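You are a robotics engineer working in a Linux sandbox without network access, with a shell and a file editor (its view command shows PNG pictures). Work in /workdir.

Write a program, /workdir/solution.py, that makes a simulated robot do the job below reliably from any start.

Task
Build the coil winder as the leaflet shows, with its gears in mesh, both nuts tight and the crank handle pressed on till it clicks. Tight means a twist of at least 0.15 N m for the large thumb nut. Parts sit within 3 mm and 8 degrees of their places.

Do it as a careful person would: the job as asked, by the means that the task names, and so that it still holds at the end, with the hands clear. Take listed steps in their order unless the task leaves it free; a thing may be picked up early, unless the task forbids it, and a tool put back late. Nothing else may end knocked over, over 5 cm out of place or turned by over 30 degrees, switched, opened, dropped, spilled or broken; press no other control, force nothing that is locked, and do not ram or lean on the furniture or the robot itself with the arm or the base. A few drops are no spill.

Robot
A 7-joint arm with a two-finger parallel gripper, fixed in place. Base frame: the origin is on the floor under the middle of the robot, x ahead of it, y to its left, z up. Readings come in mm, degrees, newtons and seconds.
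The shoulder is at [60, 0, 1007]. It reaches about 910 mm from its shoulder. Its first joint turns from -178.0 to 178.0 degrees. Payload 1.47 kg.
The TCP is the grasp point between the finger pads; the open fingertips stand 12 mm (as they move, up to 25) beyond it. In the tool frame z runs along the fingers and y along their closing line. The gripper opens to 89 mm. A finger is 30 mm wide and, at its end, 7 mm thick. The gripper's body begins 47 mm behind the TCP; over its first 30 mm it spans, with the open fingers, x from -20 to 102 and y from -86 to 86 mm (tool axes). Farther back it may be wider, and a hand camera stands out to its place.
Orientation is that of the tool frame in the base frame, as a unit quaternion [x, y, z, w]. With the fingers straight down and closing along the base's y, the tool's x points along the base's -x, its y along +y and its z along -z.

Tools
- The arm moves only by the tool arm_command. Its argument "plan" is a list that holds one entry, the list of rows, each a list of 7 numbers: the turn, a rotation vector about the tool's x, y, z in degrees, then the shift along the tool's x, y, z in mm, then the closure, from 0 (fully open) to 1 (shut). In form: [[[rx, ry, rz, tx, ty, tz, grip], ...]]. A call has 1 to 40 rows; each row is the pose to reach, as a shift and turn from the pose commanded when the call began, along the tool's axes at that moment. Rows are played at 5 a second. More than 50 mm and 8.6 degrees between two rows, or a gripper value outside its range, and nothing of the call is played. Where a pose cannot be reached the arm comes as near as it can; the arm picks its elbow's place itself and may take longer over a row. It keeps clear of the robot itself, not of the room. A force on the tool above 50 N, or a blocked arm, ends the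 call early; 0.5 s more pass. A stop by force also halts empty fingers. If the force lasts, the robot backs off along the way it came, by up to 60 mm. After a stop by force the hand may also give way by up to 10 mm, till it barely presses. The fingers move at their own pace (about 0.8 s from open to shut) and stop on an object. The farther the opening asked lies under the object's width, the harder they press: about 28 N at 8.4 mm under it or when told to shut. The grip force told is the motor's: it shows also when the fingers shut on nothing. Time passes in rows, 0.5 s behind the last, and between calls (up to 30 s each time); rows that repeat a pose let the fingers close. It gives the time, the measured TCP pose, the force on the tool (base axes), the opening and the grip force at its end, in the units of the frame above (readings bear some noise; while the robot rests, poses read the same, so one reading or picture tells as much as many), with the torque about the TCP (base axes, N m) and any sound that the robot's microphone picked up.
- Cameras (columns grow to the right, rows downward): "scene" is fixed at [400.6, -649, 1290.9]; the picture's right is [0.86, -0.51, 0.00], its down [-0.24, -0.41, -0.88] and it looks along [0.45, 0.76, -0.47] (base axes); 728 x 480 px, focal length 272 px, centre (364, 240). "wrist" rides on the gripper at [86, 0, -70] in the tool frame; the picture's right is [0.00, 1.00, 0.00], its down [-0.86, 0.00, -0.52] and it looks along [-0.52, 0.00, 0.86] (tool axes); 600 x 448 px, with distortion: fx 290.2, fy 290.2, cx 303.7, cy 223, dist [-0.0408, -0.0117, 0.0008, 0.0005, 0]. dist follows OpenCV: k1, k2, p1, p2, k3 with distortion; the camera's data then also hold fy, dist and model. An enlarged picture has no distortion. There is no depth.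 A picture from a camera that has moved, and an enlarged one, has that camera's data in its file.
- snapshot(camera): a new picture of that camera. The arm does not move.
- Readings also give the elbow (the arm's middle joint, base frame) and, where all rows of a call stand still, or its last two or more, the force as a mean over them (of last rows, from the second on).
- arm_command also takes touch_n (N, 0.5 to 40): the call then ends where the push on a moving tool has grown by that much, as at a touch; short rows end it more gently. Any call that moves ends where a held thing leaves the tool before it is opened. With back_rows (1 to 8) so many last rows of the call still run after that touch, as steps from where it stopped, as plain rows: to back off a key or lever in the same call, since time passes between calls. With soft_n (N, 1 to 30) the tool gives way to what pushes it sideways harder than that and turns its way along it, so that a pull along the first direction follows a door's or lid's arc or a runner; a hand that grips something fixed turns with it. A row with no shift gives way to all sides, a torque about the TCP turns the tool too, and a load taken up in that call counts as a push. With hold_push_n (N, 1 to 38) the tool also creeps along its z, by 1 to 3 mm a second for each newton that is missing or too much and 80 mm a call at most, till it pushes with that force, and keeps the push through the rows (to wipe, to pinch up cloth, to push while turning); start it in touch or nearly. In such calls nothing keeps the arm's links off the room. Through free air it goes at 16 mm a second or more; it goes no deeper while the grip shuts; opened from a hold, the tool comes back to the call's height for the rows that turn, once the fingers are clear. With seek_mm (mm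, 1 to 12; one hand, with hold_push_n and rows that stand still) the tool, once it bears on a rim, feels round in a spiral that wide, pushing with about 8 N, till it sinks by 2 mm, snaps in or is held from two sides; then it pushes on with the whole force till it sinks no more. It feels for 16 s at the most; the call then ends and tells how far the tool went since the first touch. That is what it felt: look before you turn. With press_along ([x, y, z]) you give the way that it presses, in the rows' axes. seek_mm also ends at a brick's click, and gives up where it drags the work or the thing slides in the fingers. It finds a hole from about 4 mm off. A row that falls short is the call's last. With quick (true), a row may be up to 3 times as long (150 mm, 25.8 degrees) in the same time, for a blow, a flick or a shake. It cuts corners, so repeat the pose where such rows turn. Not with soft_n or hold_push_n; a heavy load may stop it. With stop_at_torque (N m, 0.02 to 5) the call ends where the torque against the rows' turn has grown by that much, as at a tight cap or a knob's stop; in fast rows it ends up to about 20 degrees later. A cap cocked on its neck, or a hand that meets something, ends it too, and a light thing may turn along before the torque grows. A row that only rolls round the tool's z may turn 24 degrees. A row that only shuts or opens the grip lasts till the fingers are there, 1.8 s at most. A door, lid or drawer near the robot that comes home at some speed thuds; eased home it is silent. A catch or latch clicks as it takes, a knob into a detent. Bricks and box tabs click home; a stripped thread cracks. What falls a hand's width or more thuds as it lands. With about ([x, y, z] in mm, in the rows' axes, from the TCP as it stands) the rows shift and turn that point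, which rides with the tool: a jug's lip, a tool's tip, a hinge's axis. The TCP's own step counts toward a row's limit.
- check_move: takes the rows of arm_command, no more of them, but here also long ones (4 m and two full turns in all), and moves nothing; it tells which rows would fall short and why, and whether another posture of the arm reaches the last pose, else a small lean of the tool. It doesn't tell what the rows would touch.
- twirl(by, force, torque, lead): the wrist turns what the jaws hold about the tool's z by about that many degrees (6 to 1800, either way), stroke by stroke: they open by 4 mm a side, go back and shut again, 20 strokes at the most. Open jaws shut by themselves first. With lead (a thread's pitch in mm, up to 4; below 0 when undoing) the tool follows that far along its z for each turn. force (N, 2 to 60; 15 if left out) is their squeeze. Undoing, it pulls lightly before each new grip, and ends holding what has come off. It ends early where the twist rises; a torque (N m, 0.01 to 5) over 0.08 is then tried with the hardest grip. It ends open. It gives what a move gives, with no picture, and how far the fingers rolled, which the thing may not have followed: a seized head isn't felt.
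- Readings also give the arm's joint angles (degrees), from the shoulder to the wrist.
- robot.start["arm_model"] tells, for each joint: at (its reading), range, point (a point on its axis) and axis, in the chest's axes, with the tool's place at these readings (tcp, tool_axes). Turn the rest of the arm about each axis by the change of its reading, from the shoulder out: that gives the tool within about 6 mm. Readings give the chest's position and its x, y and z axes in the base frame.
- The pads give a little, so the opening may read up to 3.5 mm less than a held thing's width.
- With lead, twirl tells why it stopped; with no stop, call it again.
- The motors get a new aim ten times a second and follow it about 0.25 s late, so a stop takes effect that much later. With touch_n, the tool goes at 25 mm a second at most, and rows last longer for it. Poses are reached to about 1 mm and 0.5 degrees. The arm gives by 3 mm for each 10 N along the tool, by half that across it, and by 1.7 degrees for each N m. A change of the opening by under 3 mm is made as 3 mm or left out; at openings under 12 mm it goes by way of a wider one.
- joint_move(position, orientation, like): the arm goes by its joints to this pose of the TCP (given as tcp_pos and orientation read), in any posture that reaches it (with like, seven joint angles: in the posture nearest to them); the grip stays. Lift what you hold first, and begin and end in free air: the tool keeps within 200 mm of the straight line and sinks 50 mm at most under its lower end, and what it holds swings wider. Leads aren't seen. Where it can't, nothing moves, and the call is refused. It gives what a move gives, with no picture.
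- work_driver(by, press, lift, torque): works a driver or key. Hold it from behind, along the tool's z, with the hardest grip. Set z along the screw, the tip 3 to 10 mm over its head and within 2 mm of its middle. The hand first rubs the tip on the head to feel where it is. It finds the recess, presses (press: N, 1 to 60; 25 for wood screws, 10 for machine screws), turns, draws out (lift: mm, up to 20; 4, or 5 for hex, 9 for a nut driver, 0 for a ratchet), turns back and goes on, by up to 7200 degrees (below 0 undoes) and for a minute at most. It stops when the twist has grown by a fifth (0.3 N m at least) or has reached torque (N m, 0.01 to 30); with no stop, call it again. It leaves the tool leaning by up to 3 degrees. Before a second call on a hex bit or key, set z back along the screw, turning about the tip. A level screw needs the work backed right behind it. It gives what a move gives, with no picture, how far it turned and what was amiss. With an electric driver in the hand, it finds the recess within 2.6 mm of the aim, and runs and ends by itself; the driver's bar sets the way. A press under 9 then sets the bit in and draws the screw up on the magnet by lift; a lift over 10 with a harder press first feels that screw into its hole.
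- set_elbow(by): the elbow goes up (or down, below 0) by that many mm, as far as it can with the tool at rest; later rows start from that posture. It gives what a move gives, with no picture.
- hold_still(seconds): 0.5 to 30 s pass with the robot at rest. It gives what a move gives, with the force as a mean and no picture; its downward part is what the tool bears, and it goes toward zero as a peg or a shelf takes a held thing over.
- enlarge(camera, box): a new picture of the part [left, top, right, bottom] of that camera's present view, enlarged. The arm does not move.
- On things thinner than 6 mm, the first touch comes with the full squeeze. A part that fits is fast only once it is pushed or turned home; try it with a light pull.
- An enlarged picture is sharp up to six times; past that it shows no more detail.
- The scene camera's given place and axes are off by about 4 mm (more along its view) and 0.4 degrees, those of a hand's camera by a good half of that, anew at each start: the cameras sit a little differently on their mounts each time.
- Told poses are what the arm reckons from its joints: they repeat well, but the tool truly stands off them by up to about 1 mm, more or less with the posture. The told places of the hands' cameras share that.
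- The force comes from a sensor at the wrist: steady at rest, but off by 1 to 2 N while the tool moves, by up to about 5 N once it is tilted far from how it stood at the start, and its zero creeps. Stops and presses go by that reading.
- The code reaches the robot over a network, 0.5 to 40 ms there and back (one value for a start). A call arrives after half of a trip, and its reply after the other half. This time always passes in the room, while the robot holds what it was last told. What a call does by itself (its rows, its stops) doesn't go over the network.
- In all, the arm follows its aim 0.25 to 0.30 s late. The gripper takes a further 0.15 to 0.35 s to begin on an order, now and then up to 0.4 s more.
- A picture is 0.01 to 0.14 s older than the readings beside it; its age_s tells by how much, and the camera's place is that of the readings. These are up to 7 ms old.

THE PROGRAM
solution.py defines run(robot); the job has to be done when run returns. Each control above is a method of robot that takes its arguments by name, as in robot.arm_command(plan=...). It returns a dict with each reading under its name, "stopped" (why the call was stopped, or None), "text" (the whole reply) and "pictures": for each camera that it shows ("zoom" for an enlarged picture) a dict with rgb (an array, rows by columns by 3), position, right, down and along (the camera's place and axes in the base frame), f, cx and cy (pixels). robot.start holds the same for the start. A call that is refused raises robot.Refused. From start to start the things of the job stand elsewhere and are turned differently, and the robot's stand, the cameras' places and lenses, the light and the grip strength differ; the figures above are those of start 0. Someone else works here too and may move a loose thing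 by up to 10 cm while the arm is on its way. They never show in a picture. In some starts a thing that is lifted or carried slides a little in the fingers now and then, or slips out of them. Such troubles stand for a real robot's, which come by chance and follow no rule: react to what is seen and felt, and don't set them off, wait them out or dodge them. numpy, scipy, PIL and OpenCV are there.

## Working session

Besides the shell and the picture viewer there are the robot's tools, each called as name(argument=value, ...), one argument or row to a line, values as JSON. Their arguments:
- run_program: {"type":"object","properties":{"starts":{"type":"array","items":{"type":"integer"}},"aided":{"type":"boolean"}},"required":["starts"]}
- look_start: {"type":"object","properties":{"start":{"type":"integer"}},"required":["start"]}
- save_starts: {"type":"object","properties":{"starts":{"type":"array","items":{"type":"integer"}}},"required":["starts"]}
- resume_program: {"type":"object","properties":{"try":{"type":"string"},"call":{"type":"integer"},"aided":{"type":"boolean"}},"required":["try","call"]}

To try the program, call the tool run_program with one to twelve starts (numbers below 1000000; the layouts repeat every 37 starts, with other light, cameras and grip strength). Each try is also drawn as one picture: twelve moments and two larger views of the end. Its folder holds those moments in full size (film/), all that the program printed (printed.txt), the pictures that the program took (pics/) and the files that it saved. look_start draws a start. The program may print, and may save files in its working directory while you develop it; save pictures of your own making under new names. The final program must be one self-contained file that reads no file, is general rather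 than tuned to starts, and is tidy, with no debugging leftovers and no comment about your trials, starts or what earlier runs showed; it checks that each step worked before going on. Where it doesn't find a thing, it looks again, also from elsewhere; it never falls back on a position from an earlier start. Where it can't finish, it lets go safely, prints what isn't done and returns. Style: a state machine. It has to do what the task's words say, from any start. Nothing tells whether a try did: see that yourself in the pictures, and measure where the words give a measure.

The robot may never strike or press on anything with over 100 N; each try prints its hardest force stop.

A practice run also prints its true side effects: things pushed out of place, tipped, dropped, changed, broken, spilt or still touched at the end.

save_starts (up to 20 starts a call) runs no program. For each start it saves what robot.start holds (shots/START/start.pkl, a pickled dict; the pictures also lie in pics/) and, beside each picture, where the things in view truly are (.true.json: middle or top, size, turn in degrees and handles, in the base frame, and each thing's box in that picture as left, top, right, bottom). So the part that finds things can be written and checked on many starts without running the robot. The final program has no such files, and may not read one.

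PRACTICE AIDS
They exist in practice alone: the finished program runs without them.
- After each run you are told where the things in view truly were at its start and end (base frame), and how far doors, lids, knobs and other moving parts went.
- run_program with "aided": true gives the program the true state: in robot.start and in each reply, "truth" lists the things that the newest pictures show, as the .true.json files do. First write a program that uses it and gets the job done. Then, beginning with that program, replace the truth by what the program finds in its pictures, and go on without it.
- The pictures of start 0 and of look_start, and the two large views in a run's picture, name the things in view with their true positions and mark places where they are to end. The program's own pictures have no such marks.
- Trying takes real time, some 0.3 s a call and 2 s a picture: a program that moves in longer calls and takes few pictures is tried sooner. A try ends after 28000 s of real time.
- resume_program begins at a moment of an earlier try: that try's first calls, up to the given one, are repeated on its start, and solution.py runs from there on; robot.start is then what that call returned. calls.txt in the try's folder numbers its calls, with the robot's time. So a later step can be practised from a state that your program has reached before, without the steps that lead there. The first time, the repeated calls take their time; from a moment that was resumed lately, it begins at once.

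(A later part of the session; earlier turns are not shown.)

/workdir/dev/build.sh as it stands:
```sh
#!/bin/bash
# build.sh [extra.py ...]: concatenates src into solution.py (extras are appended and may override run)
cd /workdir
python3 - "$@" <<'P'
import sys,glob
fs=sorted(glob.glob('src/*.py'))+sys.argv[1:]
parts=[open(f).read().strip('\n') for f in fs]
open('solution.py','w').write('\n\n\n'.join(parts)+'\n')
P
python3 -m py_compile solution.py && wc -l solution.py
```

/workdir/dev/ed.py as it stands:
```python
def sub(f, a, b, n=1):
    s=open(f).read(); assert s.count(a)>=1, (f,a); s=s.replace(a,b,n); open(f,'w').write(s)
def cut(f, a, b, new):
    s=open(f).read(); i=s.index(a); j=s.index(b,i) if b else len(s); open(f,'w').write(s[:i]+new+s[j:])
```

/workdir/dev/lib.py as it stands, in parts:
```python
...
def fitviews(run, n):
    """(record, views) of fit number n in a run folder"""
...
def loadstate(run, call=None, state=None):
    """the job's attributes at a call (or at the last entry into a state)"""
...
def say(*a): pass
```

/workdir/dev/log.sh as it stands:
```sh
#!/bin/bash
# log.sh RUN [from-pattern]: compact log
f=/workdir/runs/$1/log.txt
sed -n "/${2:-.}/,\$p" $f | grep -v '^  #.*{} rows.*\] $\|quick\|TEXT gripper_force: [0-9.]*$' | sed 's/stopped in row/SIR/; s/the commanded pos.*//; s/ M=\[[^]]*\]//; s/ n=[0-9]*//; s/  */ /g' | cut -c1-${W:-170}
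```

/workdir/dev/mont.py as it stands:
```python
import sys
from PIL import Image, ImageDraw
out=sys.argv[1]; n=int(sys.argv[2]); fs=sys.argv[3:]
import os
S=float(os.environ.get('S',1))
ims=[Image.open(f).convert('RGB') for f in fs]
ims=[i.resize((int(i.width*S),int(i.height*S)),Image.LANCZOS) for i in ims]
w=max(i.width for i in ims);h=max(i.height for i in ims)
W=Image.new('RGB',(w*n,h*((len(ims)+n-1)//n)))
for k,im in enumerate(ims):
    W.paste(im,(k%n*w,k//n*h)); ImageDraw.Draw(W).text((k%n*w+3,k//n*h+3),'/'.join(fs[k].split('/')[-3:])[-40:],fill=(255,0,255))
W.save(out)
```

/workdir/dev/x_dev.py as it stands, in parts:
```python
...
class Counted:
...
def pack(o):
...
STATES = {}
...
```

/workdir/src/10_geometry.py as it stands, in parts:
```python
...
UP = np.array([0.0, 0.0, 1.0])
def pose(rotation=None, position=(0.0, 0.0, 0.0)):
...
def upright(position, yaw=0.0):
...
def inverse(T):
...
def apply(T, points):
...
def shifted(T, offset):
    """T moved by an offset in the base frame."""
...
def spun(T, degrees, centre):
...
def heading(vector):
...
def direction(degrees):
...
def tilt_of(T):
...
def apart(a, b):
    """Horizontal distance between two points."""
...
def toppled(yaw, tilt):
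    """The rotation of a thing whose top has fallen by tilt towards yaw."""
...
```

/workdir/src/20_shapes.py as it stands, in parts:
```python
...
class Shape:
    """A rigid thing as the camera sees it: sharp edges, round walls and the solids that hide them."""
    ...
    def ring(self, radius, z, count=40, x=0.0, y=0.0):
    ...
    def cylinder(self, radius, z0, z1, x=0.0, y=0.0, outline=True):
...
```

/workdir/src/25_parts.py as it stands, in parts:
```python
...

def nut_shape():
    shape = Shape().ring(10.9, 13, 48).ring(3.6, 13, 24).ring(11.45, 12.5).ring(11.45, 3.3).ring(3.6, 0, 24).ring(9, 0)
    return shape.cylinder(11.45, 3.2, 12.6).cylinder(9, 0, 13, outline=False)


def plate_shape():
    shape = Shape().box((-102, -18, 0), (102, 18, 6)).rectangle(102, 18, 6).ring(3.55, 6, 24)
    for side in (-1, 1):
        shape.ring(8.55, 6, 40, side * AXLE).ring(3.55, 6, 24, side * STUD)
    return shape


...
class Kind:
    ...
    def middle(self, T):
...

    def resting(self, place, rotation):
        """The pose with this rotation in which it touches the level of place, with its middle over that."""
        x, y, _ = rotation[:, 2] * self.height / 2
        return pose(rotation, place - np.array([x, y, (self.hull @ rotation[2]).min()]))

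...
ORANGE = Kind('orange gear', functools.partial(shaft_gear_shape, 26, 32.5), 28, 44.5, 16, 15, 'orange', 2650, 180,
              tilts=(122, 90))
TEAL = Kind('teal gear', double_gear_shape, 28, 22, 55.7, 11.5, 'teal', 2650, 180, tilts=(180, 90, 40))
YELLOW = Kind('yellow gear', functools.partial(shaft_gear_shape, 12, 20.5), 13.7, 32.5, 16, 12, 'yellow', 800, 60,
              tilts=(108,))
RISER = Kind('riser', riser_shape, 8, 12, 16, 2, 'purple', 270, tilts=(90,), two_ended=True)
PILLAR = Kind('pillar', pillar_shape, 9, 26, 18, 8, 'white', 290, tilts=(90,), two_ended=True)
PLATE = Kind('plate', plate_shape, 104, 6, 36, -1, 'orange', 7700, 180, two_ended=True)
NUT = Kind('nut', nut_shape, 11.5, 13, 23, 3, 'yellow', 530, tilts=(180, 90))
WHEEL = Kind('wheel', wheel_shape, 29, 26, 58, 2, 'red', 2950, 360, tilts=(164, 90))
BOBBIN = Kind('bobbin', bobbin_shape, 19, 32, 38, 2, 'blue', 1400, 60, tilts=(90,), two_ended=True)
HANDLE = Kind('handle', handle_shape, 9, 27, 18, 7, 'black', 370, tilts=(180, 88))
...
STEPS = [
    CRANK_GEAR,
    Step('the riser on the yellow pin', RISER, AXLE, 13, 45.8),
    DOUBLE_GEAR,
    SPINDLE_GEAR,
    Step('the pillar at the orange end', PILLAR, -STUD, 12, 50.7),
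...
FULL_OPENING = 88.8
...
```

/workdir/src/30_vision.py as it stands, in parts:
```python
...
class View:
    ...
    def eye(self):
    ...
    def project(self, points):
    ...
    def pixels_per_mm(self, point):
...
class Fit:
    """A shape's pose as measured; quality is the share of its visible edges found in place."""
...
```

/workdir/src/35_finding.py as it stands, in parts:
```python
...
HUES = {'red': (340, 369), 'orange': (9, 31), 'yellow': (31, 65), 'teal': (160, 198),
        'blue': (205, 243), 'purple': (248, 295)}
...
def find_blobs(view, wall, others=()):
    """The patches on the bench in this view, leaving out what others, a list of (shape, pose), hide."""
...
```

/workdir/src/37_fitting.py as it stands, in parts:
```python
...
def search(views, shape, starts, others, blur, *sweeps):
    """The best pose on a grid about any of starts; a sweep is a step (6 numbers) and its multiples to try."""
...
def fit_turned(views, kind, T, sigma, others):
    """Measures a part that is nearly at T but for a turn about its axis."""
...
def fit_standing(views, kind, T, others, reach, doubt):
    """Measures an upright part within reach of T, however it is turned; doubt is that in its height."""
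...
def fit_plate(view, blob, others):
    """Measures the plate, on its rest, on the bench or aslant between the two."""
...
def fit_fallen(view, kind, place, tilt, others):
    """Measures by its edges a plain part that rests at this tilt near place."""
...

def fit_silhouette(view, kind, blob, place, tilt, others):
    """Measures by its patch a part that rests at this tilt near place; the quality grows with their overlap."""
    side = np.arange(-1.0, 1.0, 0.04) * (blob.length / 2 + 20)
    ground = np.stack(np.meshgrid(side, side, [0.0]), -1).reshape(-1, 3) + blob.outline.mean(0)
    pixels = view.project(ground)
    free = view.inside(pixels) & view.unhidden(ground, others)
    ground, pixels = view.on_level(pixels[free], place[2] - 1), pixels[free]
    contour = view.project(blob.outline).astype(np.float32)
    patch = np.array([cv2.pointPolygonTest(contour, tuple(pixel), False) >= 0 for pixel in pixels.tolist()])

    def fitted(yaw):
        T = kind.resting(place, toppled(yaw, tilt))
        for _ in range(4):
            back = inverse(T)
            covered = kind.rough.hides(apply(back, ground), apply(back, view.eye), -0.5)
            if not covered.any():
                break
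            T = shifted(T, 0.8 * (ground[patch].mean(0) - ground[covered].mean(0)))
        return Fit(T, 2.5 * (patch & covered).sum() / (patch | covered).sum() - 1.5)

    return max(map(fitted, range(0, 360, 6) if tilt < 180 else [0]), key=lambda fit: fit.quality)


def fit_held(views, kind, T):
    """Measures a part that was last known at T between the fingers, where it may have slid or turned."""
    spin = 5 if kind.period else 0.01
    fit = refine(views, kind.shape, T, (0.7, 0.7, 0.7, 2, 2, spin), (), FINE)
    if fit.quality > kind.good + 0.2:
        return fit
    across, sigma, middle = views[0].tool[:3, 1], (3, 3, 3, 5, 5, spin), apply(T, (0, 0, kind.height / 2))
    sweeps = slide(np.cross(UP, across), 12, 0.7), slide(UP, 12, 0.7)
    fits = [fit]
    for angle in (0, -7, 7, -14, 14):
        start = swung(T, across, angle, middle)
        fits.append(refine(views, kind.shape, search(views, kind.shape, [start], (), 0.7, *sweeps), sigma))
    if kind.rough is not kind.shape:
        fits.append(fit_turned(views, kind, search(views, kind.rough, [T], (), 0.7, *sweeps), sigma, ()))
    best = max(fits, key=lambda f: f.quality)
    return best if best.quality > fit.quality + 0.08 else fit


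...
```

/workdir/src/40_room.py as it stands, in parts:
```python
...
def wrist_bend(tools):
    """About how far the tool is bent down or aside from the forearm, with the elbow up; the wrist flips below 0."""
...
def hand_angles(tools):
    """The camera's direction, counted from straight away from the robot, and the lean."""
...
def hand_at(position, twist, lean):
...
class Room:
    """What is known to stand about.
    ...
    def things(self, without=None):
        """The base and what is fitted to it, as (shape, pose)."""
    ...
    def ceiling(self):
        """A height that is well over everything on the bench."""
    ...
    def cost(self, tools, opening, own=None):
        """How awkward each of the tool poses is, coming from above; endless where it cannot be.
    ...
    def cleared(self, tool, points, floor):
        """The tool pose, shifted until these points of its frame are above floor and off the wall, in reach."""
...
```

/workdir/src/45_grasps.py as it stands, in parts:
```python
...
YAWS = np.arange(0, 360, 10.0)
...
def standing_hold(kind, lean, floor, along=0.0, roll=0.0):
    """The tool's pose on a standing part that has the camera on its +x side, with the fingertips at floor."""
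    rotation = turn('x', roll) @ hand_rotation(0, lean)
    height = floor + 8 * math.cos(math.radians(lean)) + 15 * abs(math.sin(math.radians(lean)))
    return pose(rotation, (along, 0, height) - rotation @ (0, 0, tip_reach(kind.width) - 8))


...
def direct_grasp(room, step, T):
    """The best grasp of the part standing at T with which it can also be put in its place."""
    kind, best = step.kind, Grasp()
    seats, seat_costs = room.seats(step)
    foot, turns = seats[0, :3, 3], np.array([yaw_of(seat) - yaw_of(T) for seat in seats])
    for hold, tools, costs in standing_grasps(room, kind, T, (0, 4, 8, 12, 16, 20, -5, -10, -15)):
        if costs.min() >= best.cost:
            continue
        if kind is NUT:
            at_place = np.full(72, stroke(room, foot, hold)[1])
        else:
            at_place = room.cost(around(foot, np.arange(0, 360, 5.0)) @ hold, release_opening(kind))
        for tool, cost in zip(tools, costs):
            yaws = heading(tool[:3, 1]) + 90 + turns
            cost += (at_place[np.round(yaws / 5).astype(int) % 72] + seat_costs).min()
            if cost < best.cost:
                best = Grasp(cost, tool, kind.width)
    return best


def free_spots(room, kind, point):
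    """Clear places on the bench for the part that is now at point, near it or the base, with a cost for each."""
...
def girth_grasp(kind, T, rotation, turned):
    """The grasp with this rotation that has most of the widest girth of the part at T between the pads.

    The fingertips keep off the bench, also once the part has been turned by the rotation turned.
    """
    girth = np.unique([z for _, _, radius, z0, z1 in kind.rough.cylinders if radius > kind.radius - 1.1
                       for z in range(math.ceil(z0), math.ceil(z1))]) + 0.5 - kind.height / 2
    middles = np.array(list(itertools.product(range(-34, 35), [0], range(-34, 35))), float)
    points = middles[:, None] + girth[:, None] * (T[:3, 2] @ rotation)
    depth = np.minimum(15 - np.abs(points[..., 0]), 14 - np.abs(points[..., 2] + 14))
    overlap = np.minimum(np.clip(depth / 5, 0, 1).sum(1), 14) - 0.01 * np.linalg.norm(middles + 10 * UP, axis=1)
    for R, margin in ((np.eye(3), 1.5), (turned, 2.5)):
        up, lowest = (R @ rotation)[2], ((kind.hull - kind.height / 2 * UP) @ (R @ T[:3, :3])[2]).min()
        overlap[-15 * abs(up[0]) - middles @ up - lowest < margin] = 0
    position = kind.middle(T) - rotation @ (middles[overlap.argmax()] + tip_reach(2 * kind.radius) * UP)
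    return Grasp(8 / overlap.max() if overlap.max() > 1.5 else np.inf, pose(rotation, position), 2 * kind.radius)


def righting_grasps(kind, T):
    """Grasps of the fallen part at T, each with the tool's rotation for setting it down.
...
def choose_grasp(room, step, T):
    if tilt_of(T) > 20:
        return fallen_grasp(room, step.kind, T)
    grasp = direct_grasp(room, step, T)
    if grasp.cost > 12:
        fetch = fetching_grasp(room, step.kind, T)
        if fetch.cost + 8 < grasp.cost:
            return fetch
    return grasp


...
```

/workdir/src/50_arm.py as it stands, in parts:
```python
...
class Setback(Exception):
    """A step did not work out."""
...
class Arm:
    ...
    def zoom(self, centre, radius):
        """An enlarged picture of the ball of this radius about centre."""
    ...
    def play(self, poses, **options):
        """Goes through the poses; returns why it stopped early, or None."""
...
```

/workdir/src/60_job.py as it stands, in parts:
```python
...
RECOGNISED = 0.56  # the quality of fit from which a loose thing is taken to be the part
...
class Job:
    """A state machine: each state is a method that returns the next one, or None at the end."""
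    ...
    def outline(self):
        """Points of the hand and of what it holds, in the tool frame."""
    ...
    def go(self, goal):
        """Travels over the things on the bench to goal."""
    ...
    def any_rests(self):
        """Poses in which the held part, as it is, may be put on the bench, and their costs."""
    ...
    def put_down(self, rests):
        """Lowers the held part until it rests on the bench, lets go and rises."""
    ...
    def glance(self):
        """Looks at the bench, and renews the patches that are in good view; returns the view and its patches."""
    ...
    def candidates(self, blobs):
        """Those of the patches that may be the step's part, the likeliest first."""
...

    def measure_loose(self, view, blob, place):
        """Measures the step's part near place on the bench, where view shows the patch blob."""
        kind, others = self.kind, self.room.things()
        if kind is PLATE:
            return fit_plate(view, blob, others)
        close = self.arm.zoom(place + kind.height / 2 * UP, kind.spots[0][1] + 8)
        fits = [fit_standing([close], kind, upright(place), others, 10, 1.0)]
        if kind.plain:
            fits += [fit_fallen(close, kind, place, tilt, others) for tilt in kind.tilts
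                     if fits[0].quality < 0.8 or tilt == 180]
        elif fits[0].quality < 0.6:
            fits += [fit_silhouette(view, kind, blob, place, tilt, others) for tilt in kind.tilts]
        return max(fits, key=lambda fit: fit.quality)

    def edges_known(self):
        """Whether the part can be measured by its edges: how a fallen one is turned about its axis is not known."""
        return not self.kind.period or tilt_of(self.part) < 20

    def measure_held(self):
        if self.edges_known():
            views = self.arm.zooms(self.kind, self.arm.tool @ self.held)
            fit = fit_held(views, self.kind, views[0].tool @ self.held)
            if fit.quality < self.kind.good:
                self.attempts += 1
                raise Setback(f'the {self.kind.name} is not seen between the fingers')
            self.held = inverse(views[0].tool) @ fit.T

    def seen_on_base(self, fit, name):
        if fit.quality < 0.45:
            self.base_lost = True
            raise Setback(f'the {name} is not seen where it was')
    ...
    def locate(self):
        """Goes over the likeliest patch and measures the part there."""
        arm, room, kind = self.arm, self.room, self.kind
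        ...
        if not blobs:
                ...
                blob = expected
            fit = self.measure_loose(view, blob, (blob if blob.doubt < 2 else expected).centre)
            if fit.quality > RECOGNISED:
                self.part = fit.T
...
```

View /tmp/a.png

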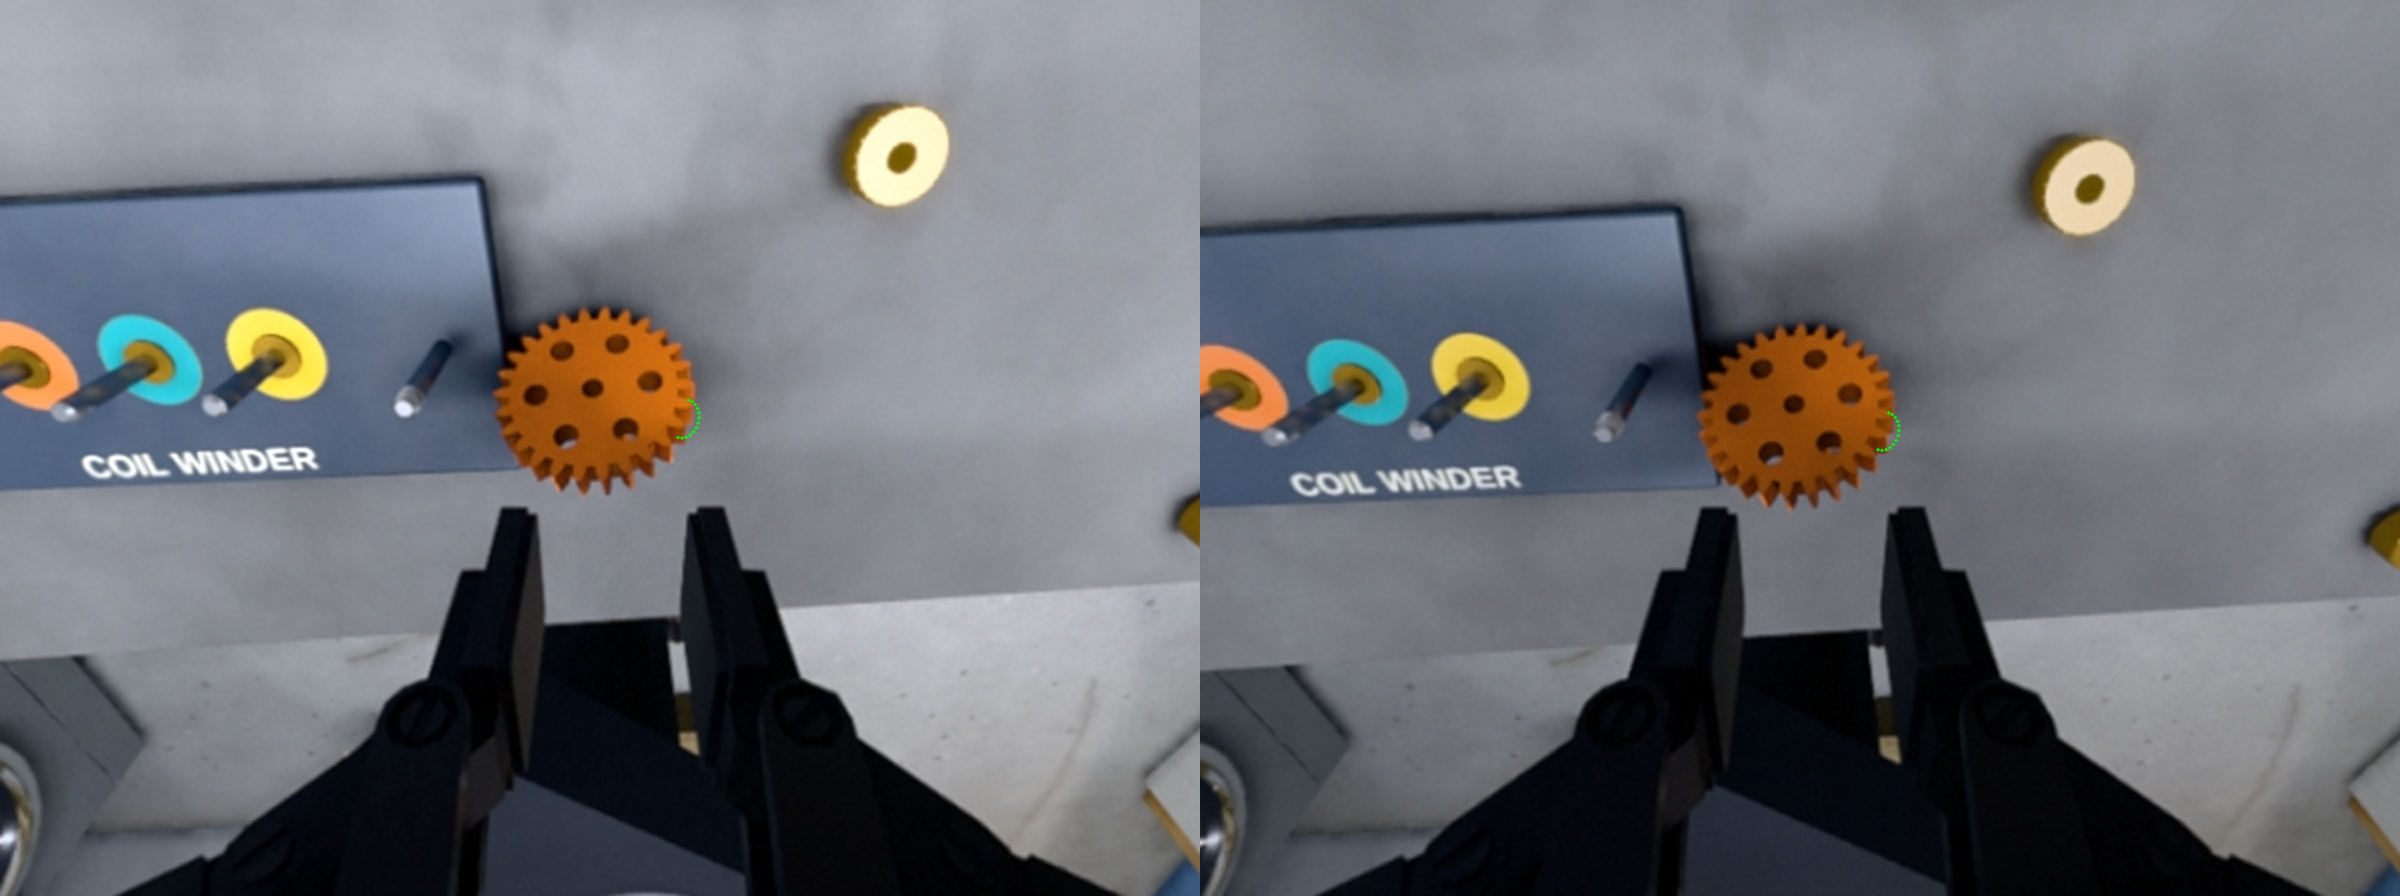

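```bash
cd /workdir && W=150 dev/log.sh 026_start3 'pick the nut at the yellow' | grep -v 'refined\|TEXT' | head -40; dev/drops.sh '026_*'; cat dev/drops.sh
```

```text
== call 373 t=582.9 pick the nut at the yellow end
grasp 3.8 (np.float64(5.159391449187439), np.float64(-8.002614791020781e-32)) False 6.865317001270035e-05
 #375 {'touch_n': 6} rows=13 t=588.2 p=[542.8, -43.1, 756.7] F=[-0.3, 0.2, 0.4] w=37.2 q=[-2, 23, -3, 125, 2, 31, -7] 
 fit132 pick q=0.77 d=[-0.86 0.01 -0.41 -0. -0. 0. ] at=[542.78 -43.66 729.11] yaw=0.0 tilt=0.0
 fit133 fit_held q=0.80 d=[-0.24 -0.11 -0.09 0.27 -0.08 -0. ] at=[542.8 -44.07 794.86] yaw=-0.0 tilt=0.3
== call 381 t=593.5 aim the nut at the yellow end
 #382 {} rows=37 t=597.0 p=[608.9, 50.5, 830.4] F=[-0.2, 0.0, 0.2] w=0.0 q=[-2, 25, 8, 107, -5, 48, -48] SIR 15: the held thing left the tool; 
SETBACK the arm stopped on its way: SIR 15: the held thing left the tool; 
== call 382 t=597.0 recover the nut at the yellow end
 #385 hold_still {'seconds': 2} rows= t=602.0 p=[608.9, 50.5, 830.5] F=[-0.5, 0.0, 0.3] w=32.0 q=[-2, 25, 8, 108, -5, 48, -48] 
== call 386 t=602.0 inspect the nut at the yellow end
== call 387 t=606.5 check the nut at the yellow end
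 fit136 fit_turned q=0.08 d=[ 0.56 0.36 0.57 -0. -0. -0. ] at=[705.65 237.86 774.58] yaw=151.4 tilt=0.0
 fit137 fit_turned q=0.07 d=[ 0.04 -0.34 -0.02 0. 0. -0. ] at=[706.62 238.65 773.34] yaw=151.4 tilt=0.0
over 0.5681382625585911
SETBACK the nut is not seen at its place
== call 389 t=606.5 recover the nut at the yellow end
 #392 hold_still {'seconds': 2} rows= t=611.3 p=[705.2, 236.9, 847.1] F=[-0.2, -0.1, 0.3] w=32.0 q=[9, 54, 21, 58, -18, 70, -102] 
== call 393 t=611.3 locate the nut at the yellow end
 fit138 fit_turned q=0.19 d=[ 0.13 0.05 0.1 -0. 0. -0. ] at=[692.1 141.76 730.1 ] yaw=-0.0 tilt=0.0
 fit139 fit_fallen q=0.22 d=[ 0.36 -0.17 0.04 -0. 0. 0. ] at=[692.93 140.74 743.04] yaw=-180.0 tilt=180.0
 fit140 fit_fallen q=0.25 d=[ 0.37 -0.77 -0.1 -4.84 -0.41 -1.56] at=[690.62 137.68 741.35] yaw=-86.0 tilt=94.9
 fit141 fit_fallen q=0.19 d=[ 0.43 0.31 0. 1.23 0.1 -1.09] at=[689.32 151.68 741.45] yaw=94.3 tilt=91.2
== call 396 t=614.5 locate the nut at the yellow end
 fit142 fit_turned q=0.71 d=[-1.72 -0.11 -3.01 -0. -0. -0. ] at=[576.31 36.58 726.99] yaw=-0.0 tilt=0.0
 fit143 fit_fallen q=0.64 d=[-1.11 -0.1 0.28 -0. -0. 0. ] at=[576.32 36.58 743.28] yaw=-180.0 tilt=180.0
 fit144 fit_fallen q=0.36 d=[ 0.05 0.07 -0.08 0.06 -3.47 1.66] at=[587.98 36.75 741.37] yaw=1.8 tilt=93.5
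 fit145 fit_fallen q=0.31 d=[-0.28 -0.28 0.08 0. -0.2 0.58] at=[574.65 36.41 741.53] yaw=0.7 tilt=89.8
== call 399 t=622.6 pick the nut at the yellow end
SETBACK there is no way to take the nut
== call 399 t=622.6 recover the nut at the yellow end
 #402 hold_still {'seconds': 2} rows= t=627.8 p=[580.8, 42.8, 828.4] F=[-0.3, 0.0, 0.1] w=36.8 q=[6, 23, -2, 109, 1, 53, 4] 
== call 403 t=627.8 locate the nut at the yellow end
== call 405 t=634.9 locate the nut at the yellow end
 fit146 fit_turned q=0.27 d=[-0.44 -0.43 -0.26 -0. -0. -0. ] at=[ 631.1 -285.32 729.74] yaw=-0.0 tilt=0.0
 fit147 fit_fallen q=0.34 d=[-0.78 0.85 -0.44 0. -0. 0. ] at=[ 631.16 -285.43 742.56] yaw=-180.0 tilt=180.0
 fit148 fit_fallen q=0.34 d=[ 0.67 -1.18 0.02 -0.54 1.91 4.45] at=[ 632.25 -293.81 741.47] yaw=-162.0 tilt=92.0
 fit149 fit_fallen q=0.31 d=[ 0.32 -0.06 -0.04 -0.72 2.72 3.4 ] at=[ 644.62 -289.99 741.41] yaw=-163.4 tilt=87.2
== call 409 t=645.7 locate the nut at the yellow end
 fit150 fit_turned q=0.20 d=[ 0.05 0.13 -0.38 -0. 0. 0. ] at=[ 640.4 -285.17 729.62] yaw=0.0 tilt=0.0
026_start3 aim the nut at p=[608.9, 50.5, 830.4]
026_start6 aim the orange gear p=[248.6, 343.8, 836.1]
        TRUTH orange crank gear [346.0, 271.0, 747.0] yaw 93.0 tilt 123
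#!/bin/bash
# drops.sh RUNGLOB : what slipped out, and where it came to rest
for f in /workdir/runs/$1/log.txt; do awk -v n=$(basename $(dirname $f)) '/^== call/{s=$5" "$6" "$7" "$8} /^  #.*left the tool/{match($0,/p=\[[^]]*\]/); p=substr($0,RSTART,RLENGTH); printf "%s %s %s\n", n, s, p; k=12} /TRUTH/&&k>0{print "      " $0} {k--}' $f; done
```

```bash
cd /workdir && S=0.8 python3 dev/mont.py /tmp/m.png 3 runs/026_start3/fit142*.jpg runs/026_start3/fit143*.jpg runs/026_start3/fit132*.jpg; grep -n 'truth' dev/x_dev.py | head -2; ls runs/026_start3 | grep -v '^fit'
```

```text
66:    for x in rep.get('truth') or []:
calls.txt
film
film.png
log.txt
pics
printed.txt
solution.py
states.pkl
```

View /tmp/m.png

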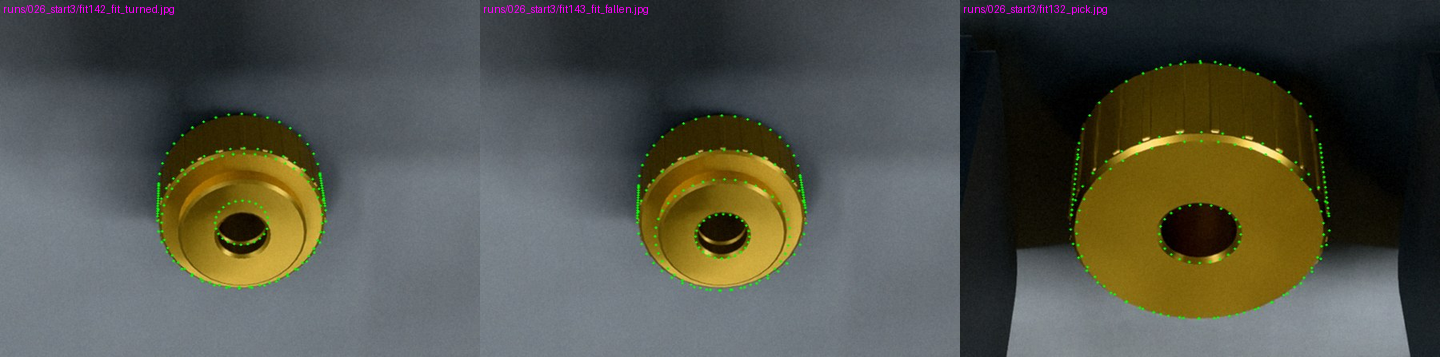

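```bash
cd /workdir && cat > dev/dropstat.py <<'E'
import glob,re,sys,numpy as np
for f in sorted(sum([glob.glob(f'/workdir/runs/{g}/log.txt') for g in sys.argv[1:]],[])):
    base=None; L=open(f).read().split('\n'); t0=None; st=''
    for i,l in enumerate(L):
        m=re.search(r'(calibrate|refined).*at=\[\s*([-\d.]+)\s+([-\d.]+).*yaw=([-\d.]+)',l)
        if m: base=np.array([float(m[2]),float(m[3])]); yaw=np.radians(float(m[4]))
        if l.startswith('=='): st=' '.join(l.split()[4:8])
        m=re.match(r'  #.* t=([\d.]+) p=\[(.*?)\].* w=([\d.]+)',l)
        if m:
            t=float(m[1]); p=np.array(eval(m[2]))
            if st.startswith('pick') and 'rows=2 ' in l: t0=t
            if 'left the tool' in l and base is not None:
                d=p[:2]-base; loc=np.array([d@[np.cos(yaw),np.sin(yaw)],d@[-np.sin(yaw),np.cos(yaw)]])
                tr=[x.strip()[6:] for x in L[i:i+14] if 'TRUTH' in x]
                print(f.split('/')[3],st,'dt=%.1f'%(t-t0),'local',loc.round(),'z',p[2],tr[-1:] )
E
python3 dev/dropstat.py '0[12]*'
```

```text
023_start3 pick the pillar at dt=1.7 local [-68. -82.] z 830.3 []
023_start5 set_down the handle on dt=6.3 local [-208.  239.] z 858.0 ['black crank handle [758.0, -3.0, 743.0] yaw 20.0 tilt 0']
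024_start13 pick the top plate dt=1.8 local [-314.   19.] z 830.4 []
024_start16 aim the wheel on dt=3.6 local [216. -29.] z 826.4 []
024_start19 aim the yellow gear dt=5.0 local [ 83. -34.] z 840.3 []
026_start3 aim the nut at dt=5.5 local [ 252. -132.] z 830.4 []
026_start6 aim the orange gear dt=4.0 local [ 14. -48.] z 836.1 ['orange crank gear [346.0, 271.0, 747.0] yaw 93.0 tilt 123']
```

```bash
cd /workdir && python3 - <<'E'
exec(open('dev/ed.py').read())
f='src/25_parts.py'
cut(f,'def nut_shape','def plate_shape','''def nut_shape():
    shape = Shape().ring(10.9, 13, 48).ring(3.6, 13, 24).ring(11.45, 12.5).ring(11.45, 3.4).ring(10.9, 3)
    return shape.ring(3.6, 0, 24).ring(8, 0).cylinder(11.45, 3.4, 12.6).cylinder(8.4, 0, 13, outline=False)


''')
sub(f,'''    def resting(self, place, rotation):''','''    def lowest(self, T):
        return apply(T, self.hull)[:, 2].min()

    def resting(self, place, rotation):''')
sub(f,"np.array([x, y, (self.hull @ rotation[2]).min()])","np.array([x, y, self.lowest(pose(rotation))])")
f='src/37_fitting.py'
cut(f,'def fit_silhouette','def fit_held','''def fit_outlines(views, blobs, kind):
    """Measures a part, however it lies, by its patches in views from several sides."""
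    bearings = np.array([direction(angle)[:2] for angle in range(0, 360, 15)]).T
    extents = [(view.project(blob.outline) @ bearings).max(0) + 0.5 for view, blob in zip(views, blobs)]
    place = np.mean([blob.centre for blob in blobs], axis=0)

    def unpack(x):
        return kind.resting(place + x[:3], toppled(*x[3:]))

    def misses(x, tilt):
        hull = apply(unpack(x), kind.hull)
        errors = [((view.project(hull) @ bearings).max(0) - extent) / view.pixels_per_mm(place)
                  for view, extent in zip(views, extents)]
        return np.concatenate(errors + [[x[2], (x[4] - tilt) / 4]])

    best = min((least_squares(misses, [0, 0, 0, yaw, tilt], args=(tilt,), loss='cauchy', max_nfev=25)
                for tilt in (0, *kind.tilts) for yaw in range(0, 360, 60)), key=lambda result: result.cost)
    return Fit(unpack(best.x), float(np.mean(np.abs(best.fun) < 1.0)))


''')
f='src/45_grasps.py'
sub(f,"""    height = floor + 8 * math.cos(math.radians(lean)) + 15 * abs(math.sin(math.radians(lean)))
""","""    height = floor + 8 * math.cos(math.radians(lean)) + 15 * abs(math.sin(math.radians(lean)))
    along += math.copysign(np.clip(0.4 * (abs(lean) - 15), 0, 7), lean)  # keeps the part on the pads' lower corner
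""")
sub(f,"(0, 4, 8, 12, 16, 20, -5, -10, -15)","(0, 4, 8, 12, 16, 20, -5, -10, -15, 25, 30, 35, 40)")
sub(f,"""        if fetch.cost + 8 < grasp.cost:
            return fetch
""","""        if fetch.rests and fetch.cost + 8 + direct_grasp(room, step, fetch.rests[0][0]).cost < grasp.cost:
            return fetch
""")
sub(f,"for R, margin in ((np.eye(3), 1.5), (turned, 2.5)):","for R, margin in ((np.eye(3), 1.0), (turned, 2.0)):")
sub(f,"if overlap.max() > 1.5 else","if overlap.max() > 1.2 else")
f='src/60_job.py'
cut(f,"    def measure_loose","    def edges_known","""    def measure_loose(self, view, blob, place):
        \"\"\"Measures the step's part near place on the bench, where view shows the patch blob.\"\"\"
        kind, others = self.kind, self.room.things()
        if kind is PLATE:
            return fit_plate(view, blob, others)
        close = self.arm.zoom(place + kind.height / 2 * UP, kind.spots[0][1] + 8)
        fits = [fit_standing([close], kind, upright(place), others, 10, 1.0)]
        if kind.plain:
            fits += [fit_fallen(close, kind, place, tilt, others) for tilt in kind.tilts
                     if fits[0].quality < 0.8 or tilt == 180]
        return max(fits, key=lambda fit: fit.quality - 0.04 * abs(kind.lowest(fit.T) - place[2]))

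    def measure_all_round(self, place):
        \"\"\"Measures the step's part near place by its outline from three sides.\"\"\"
        arm, room, kind = self.arm, self.room, self.kind
        views, blobs = [], []
        for twist in (-120, 0, 120):
            self.go(room.cleared(hand_at(place + 110 * UP, twist, 0), self.outline(), room.ceiling()))
            views.append(arm.zoom(place + kind.height / 2 * UP, kind.spots[0][1] + 25))
            seen = self.candidates(find_blobs(views[-1], room.wall, room.things()))
            if not seen:
                return Fit(upright(place))
            blobs.append(min(seen, key=lambda blob: apart(blob.centre, place)))
        fit = fit_outlines(views, blobs, kind)
        say('outlines', fit.quality, kind.middle(fit.T), heading(fit.T[:3, 2]), tilt_of(fit.T), kind.lowest(fit.T))
        if tilt_of(fit.T) < 20:
            return fit_turned(views, kind, fit.T, (2, 2, 2, 4, 4, 4), room.things())
        return fit

""")
sub(f,"""            fit = self.measure_loose(view, blob, (blob if blob.doubt < 2 else expected).centre)
""","""            place = (blob if blob.doubt < 2 else expected).centre
            fit = self.measure_loose(view, blob, place)
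            if fit.quality < RECOGNISED and kind.colour in HUES and kind is not PLATE:
                fit = self.measure_all_round(place)
""")
E
cat > dev/x_drop.py <<'E'
import random
_seats = Room.seats
def seats(self, step):
    fake = step.mate is not None and step.mate not in self.fitted
    if fake: self.fitted[step.mate] = np.eye(4)
    r = _seats(self, step)
    if fake: del self.fitted[step.mate]
    return r
Room.seats = seats
NAMES = {ORANGE: 'crank gear', TEAL: 'double gear', YELLOW: 'spindle gear', RISER: 'riser', PILLAR: 'pillar', PLATE: 'top plate', NUT: 'thumb nut', WHEEL: 'hand wheel', BOBBIN: 'bobbin', HANDLE: 'crank handle'}
def true_part(job, near):
    c = [x for x in job.robot.last.get('truth') or [] if NAMES[job.kind] in x['name']]
    x = min(c, key=lambda x: apart(x['centre'], near), default=None)
    return x and (x['centre'], x['yaw'], x['tilt'])
ORDER = [0, 2, 3, 9, 7, 10, 1, 4, 11, 6]; ROUNDS = 2; OVER_BASE = 0.0
class Tester(Job):
    def next_step(self):
        if not hasattr(self, 'todo'):
            self.rng = random.Random(int(self.room.base[0, 3] * 1000)); self.todo = ORDER * ROUNDS
        if not self.todo: return self.retire
        self.begin(STEPS[self.todo.pop(0)]); self.dropped = 0; self.first = None
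        return self.locate
    def pick(self):
        if self.dropped:
            t = true_part(self, self.kind.middle(self.part))
            say('PART', self.kind.name, self.kind.middle(self.part), round(heading(self.part[:3, 2])), round(tilt_of(self.part)), 'true', t)
            self.first = self.first or []; self.first.append(round(tilt_of(self.part)))
        return Job.pick(self)
    def aim(self):
        arm, room, rng = self.arm, self.room, self.rng
        if self.dropped:
            say('RESULT ok', self.kind.name, self.first, 'setbacks', self.setbacks, 'secs', round(self.robot.t - self.dropped))
            self.put_down(self.any_rests()); self.glance()
            return self.next_step
        spots = free_spots(room, self.kind, arm.tool[:3, 3])
        spot = rng.choice(spots)[0]
        if rng.random() < OVER_BASE: spot = apply(room.base, (rng.uniform(-90, 90), rng.uniform(-45, 45), 0))
        lean = 0 if self.kind is PLATE else rng.choice((0, 20, 40, 55, -25))
        tool = room.cleared(hand_at(spot + 60 * UP, rng.uniform(-60, 60), lean), self.outline(), room.ceiling() - 10)
        if wrist_bend(tool) < 10: tool = room.cleared(hand_at(spot + 60 * UP, 0, -25), self.outline(), room.ceiling() - 10)
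        self.go(tool)
        arm.grip = 1 - (self.grasp.opening) / FULL_OPENING
        d = direction(heading(room.wall.normal) + rng.choice((-90, 90)))
        arm.play([shifted(tool, d * k) for k in (0, 0, 8, 20, 32, 40, 40)])
        self.held = None; self.dropped = self.robot.t; self.picks = 0; self.drop_at = spot
        say('DROPPED', self.kind.name, spot)
        raise Setback('.')
    def give_up(self):
        say('RESULT FAILED', self.kind.name, self.first, 'setbacks', self.setbacks, 'dropped', self.dropped, true_part(self, getattr(self, 'drop_at', (0, 0))))
        self.todo = [k for k in self.todo if STEPS[k].kind is not self.kind]
        if self.held is not None: self.put_down(self.any_rests())
        return self.next_step
Job_ = Job
def begin(robot):
    global LOG, JOB
    LOG = open('log.txt', 'w'); r = Counted(robot); job = JOB = Tester(r)
    return r, job, job.survey
def mark(r, job, state): 
    say(f'== call {r.n} t={r.t} {state.__name__} {job.step.name}')
    STATES[r.n] = dict(job=pack({k: v for k, v in job.__dict__.items() if k not in ('arm', 'robot', 'rng')}), correction=pack(job.arm.correction), grip=job.arm.grip, n=r.n, state=state.__name__)
def print(*a): pass
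E
dev/build.sh dev/x_dev.py dev/x_drop.py; cat > /tmp/t.py <<'E'
exec(open('/workdir/dev/lib.py').read())
import time
rec,views=fitviews('026_start3',143)
job=loadstate('026_start3',call=399); room=job.room
place=np.array([576.,37,730])
for fit in (fit_standing(views,NUT,upright(place),[],10,1.0),fit_fallen(views[0],NUT,place,180,[])): print(fit.quality,NUT.lowest(fit.T))
t=time.time();g=choose_grasp(room,job.step,fit.T); print(g.cost,hand_angles(g.tool),time.time()-t, tilt_of(g.rests[0][0]))
T=NUT.resting(place,toppled(0,90)); g=choose_grasp(room,job.step,T); print(g.cost,hand_angles(g.tool), tilt_of(g.rests[0][0]))
job=loadstate('026_start14',call=256); room=job.room
g=choose_grasp(room,job.step,job.part); print(g.cost,hand_angles(g.tool),g.rests is None)
E
python3 /tmp/t.py
```

```text
2106 solution.py
0.775 726.8214269456007
0.7291666666666666 729.7067514991008Traceback (most recent call last):
  File "/tmp/t.py", line 7, in <module>
    t=time.time();g=choose_grasp(room,job.step,fit.T); print(g.cost,hand_angles(g.tool),time.time()-t, tilt_of(g.rests[0][0]))
                                                                    ~~~~~~~~~~~^^^^^^^^
  File "/workdir/src/40_room.py", line 35, in hand_angles
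    outward = tools[..., :2, 3] - SHOULDER[:2]
              ~~~~~^^^^^^^^^^^^
TypeError: 'NoneType' object is not subscriptable
```

```bash
cd /workdir && python3 - <<'E'
exec(open('dev/ed.py').read())
sub('src/60_job.py',"fit.quality - 0.04 * abs(kind.lowest(fit.T) - place[2]))","fit.quality - 0.08 * max(abs(kind.lowest(fit.T) - place[2]), 1))")
E
cat > /tmp/t.py <<'E'
exec(open('/workdir/dev/lib.py').read())
job=loadstate('026_start3',call=399); room=job.room
place=np.array([576.,37,730])
T=NUT.resting(place,toppled(0,180))
for g,R in righting_grasps(NUT,T):
    tools=[spun(g.tool,y,NUT.middle(T)) for y in YAWS]
    print(round(g.cost,1),np.round(hand_angles(g.tool)),round(hand_angles(pose(R,place))[1]),(inverse(g.tool)@T)[:3,3].round(1),room.cost(tools,g.opening,NUT.middle(T)).min())
E
python3 /tmp/t.py
```

```text
inf [ -4. -32.] 65 [-37.4   0.  -14.6] inf
inf [ -4. -25.] 65 [-36.7   0.  -15. ] inf
inf [ -4. -12.] 65 [-5.4  0.  17.5] 0.7709023690408179
inf [176.  45.] -32 [-29.4   0.  -13.7] inf
inf [176.  58.] -32 [-28.5   0.  -12.6] 2.9369450279445175
inf [176.  65.] -32 [-28.1   0.  -11.9] 3.0153039703484
```

```bash
cd /workdir && python3 - <<'E'
exec(open('dev/ed.py').read())
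sub('src/45_grasps.py',"if overlap.max() > 1.2 else","if overlap.max() > 0.7 else")
E
python3 /tmp/t.py; cat > /tmp/t.py <<'E'
exec(open('/workdir/dev/lib.py').read())
import time
job=loadstate('026_start3',call=399); room=job.room
place=np.array([576.,37,730])
for tl in (180,90):
    T=NUT.resting(place,toppled(0,tl)); g=choose_grasp(room,job.step,T); print(g.cost,hand_angles(g.tool), tilt_of(g.rests[0][0]))
job=loadstate('026_start14',call=256); room=job.room
g=choose_grasp(room,job.step,job.part); print(g.cost,hand_angles(g.tool),g.rests is None)
E
python3 /tmp/t.py; dev/build.sh dev/x_dev.py dev/x_drop.py
```

```text
inf [ -4. -32.] 65 [-37.4   0.  -14.6] inf
inf [ -4. -25.] 65 [-36.7   0.  -15. ] inf
10.6 [ -4. -12.] 65 [-5.4  0.  17.5] 0.7709023690408179
inf [176.  45.] -32 [-29.4   0.  -13.7] inf
inf [176.  58.] -32 [-28.5   0.  -12.6] 2.9369450279445175
inf [176.  65.] -32 [-28.1   0.  -11.9] 3.0153039703484
14.19287049796536 (np.float64(5.799255396920188), np.float64(-11.999999999999998)) 102.99999999999999
9.06900236250181 (np.float64(-3.986721448647586), np.float64(-12.0)) 16.644130524107414
10.469175398821234 (np.float64(57.11341187695993), np.float64(25.000000000000004)) True
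2106 solution.py
```

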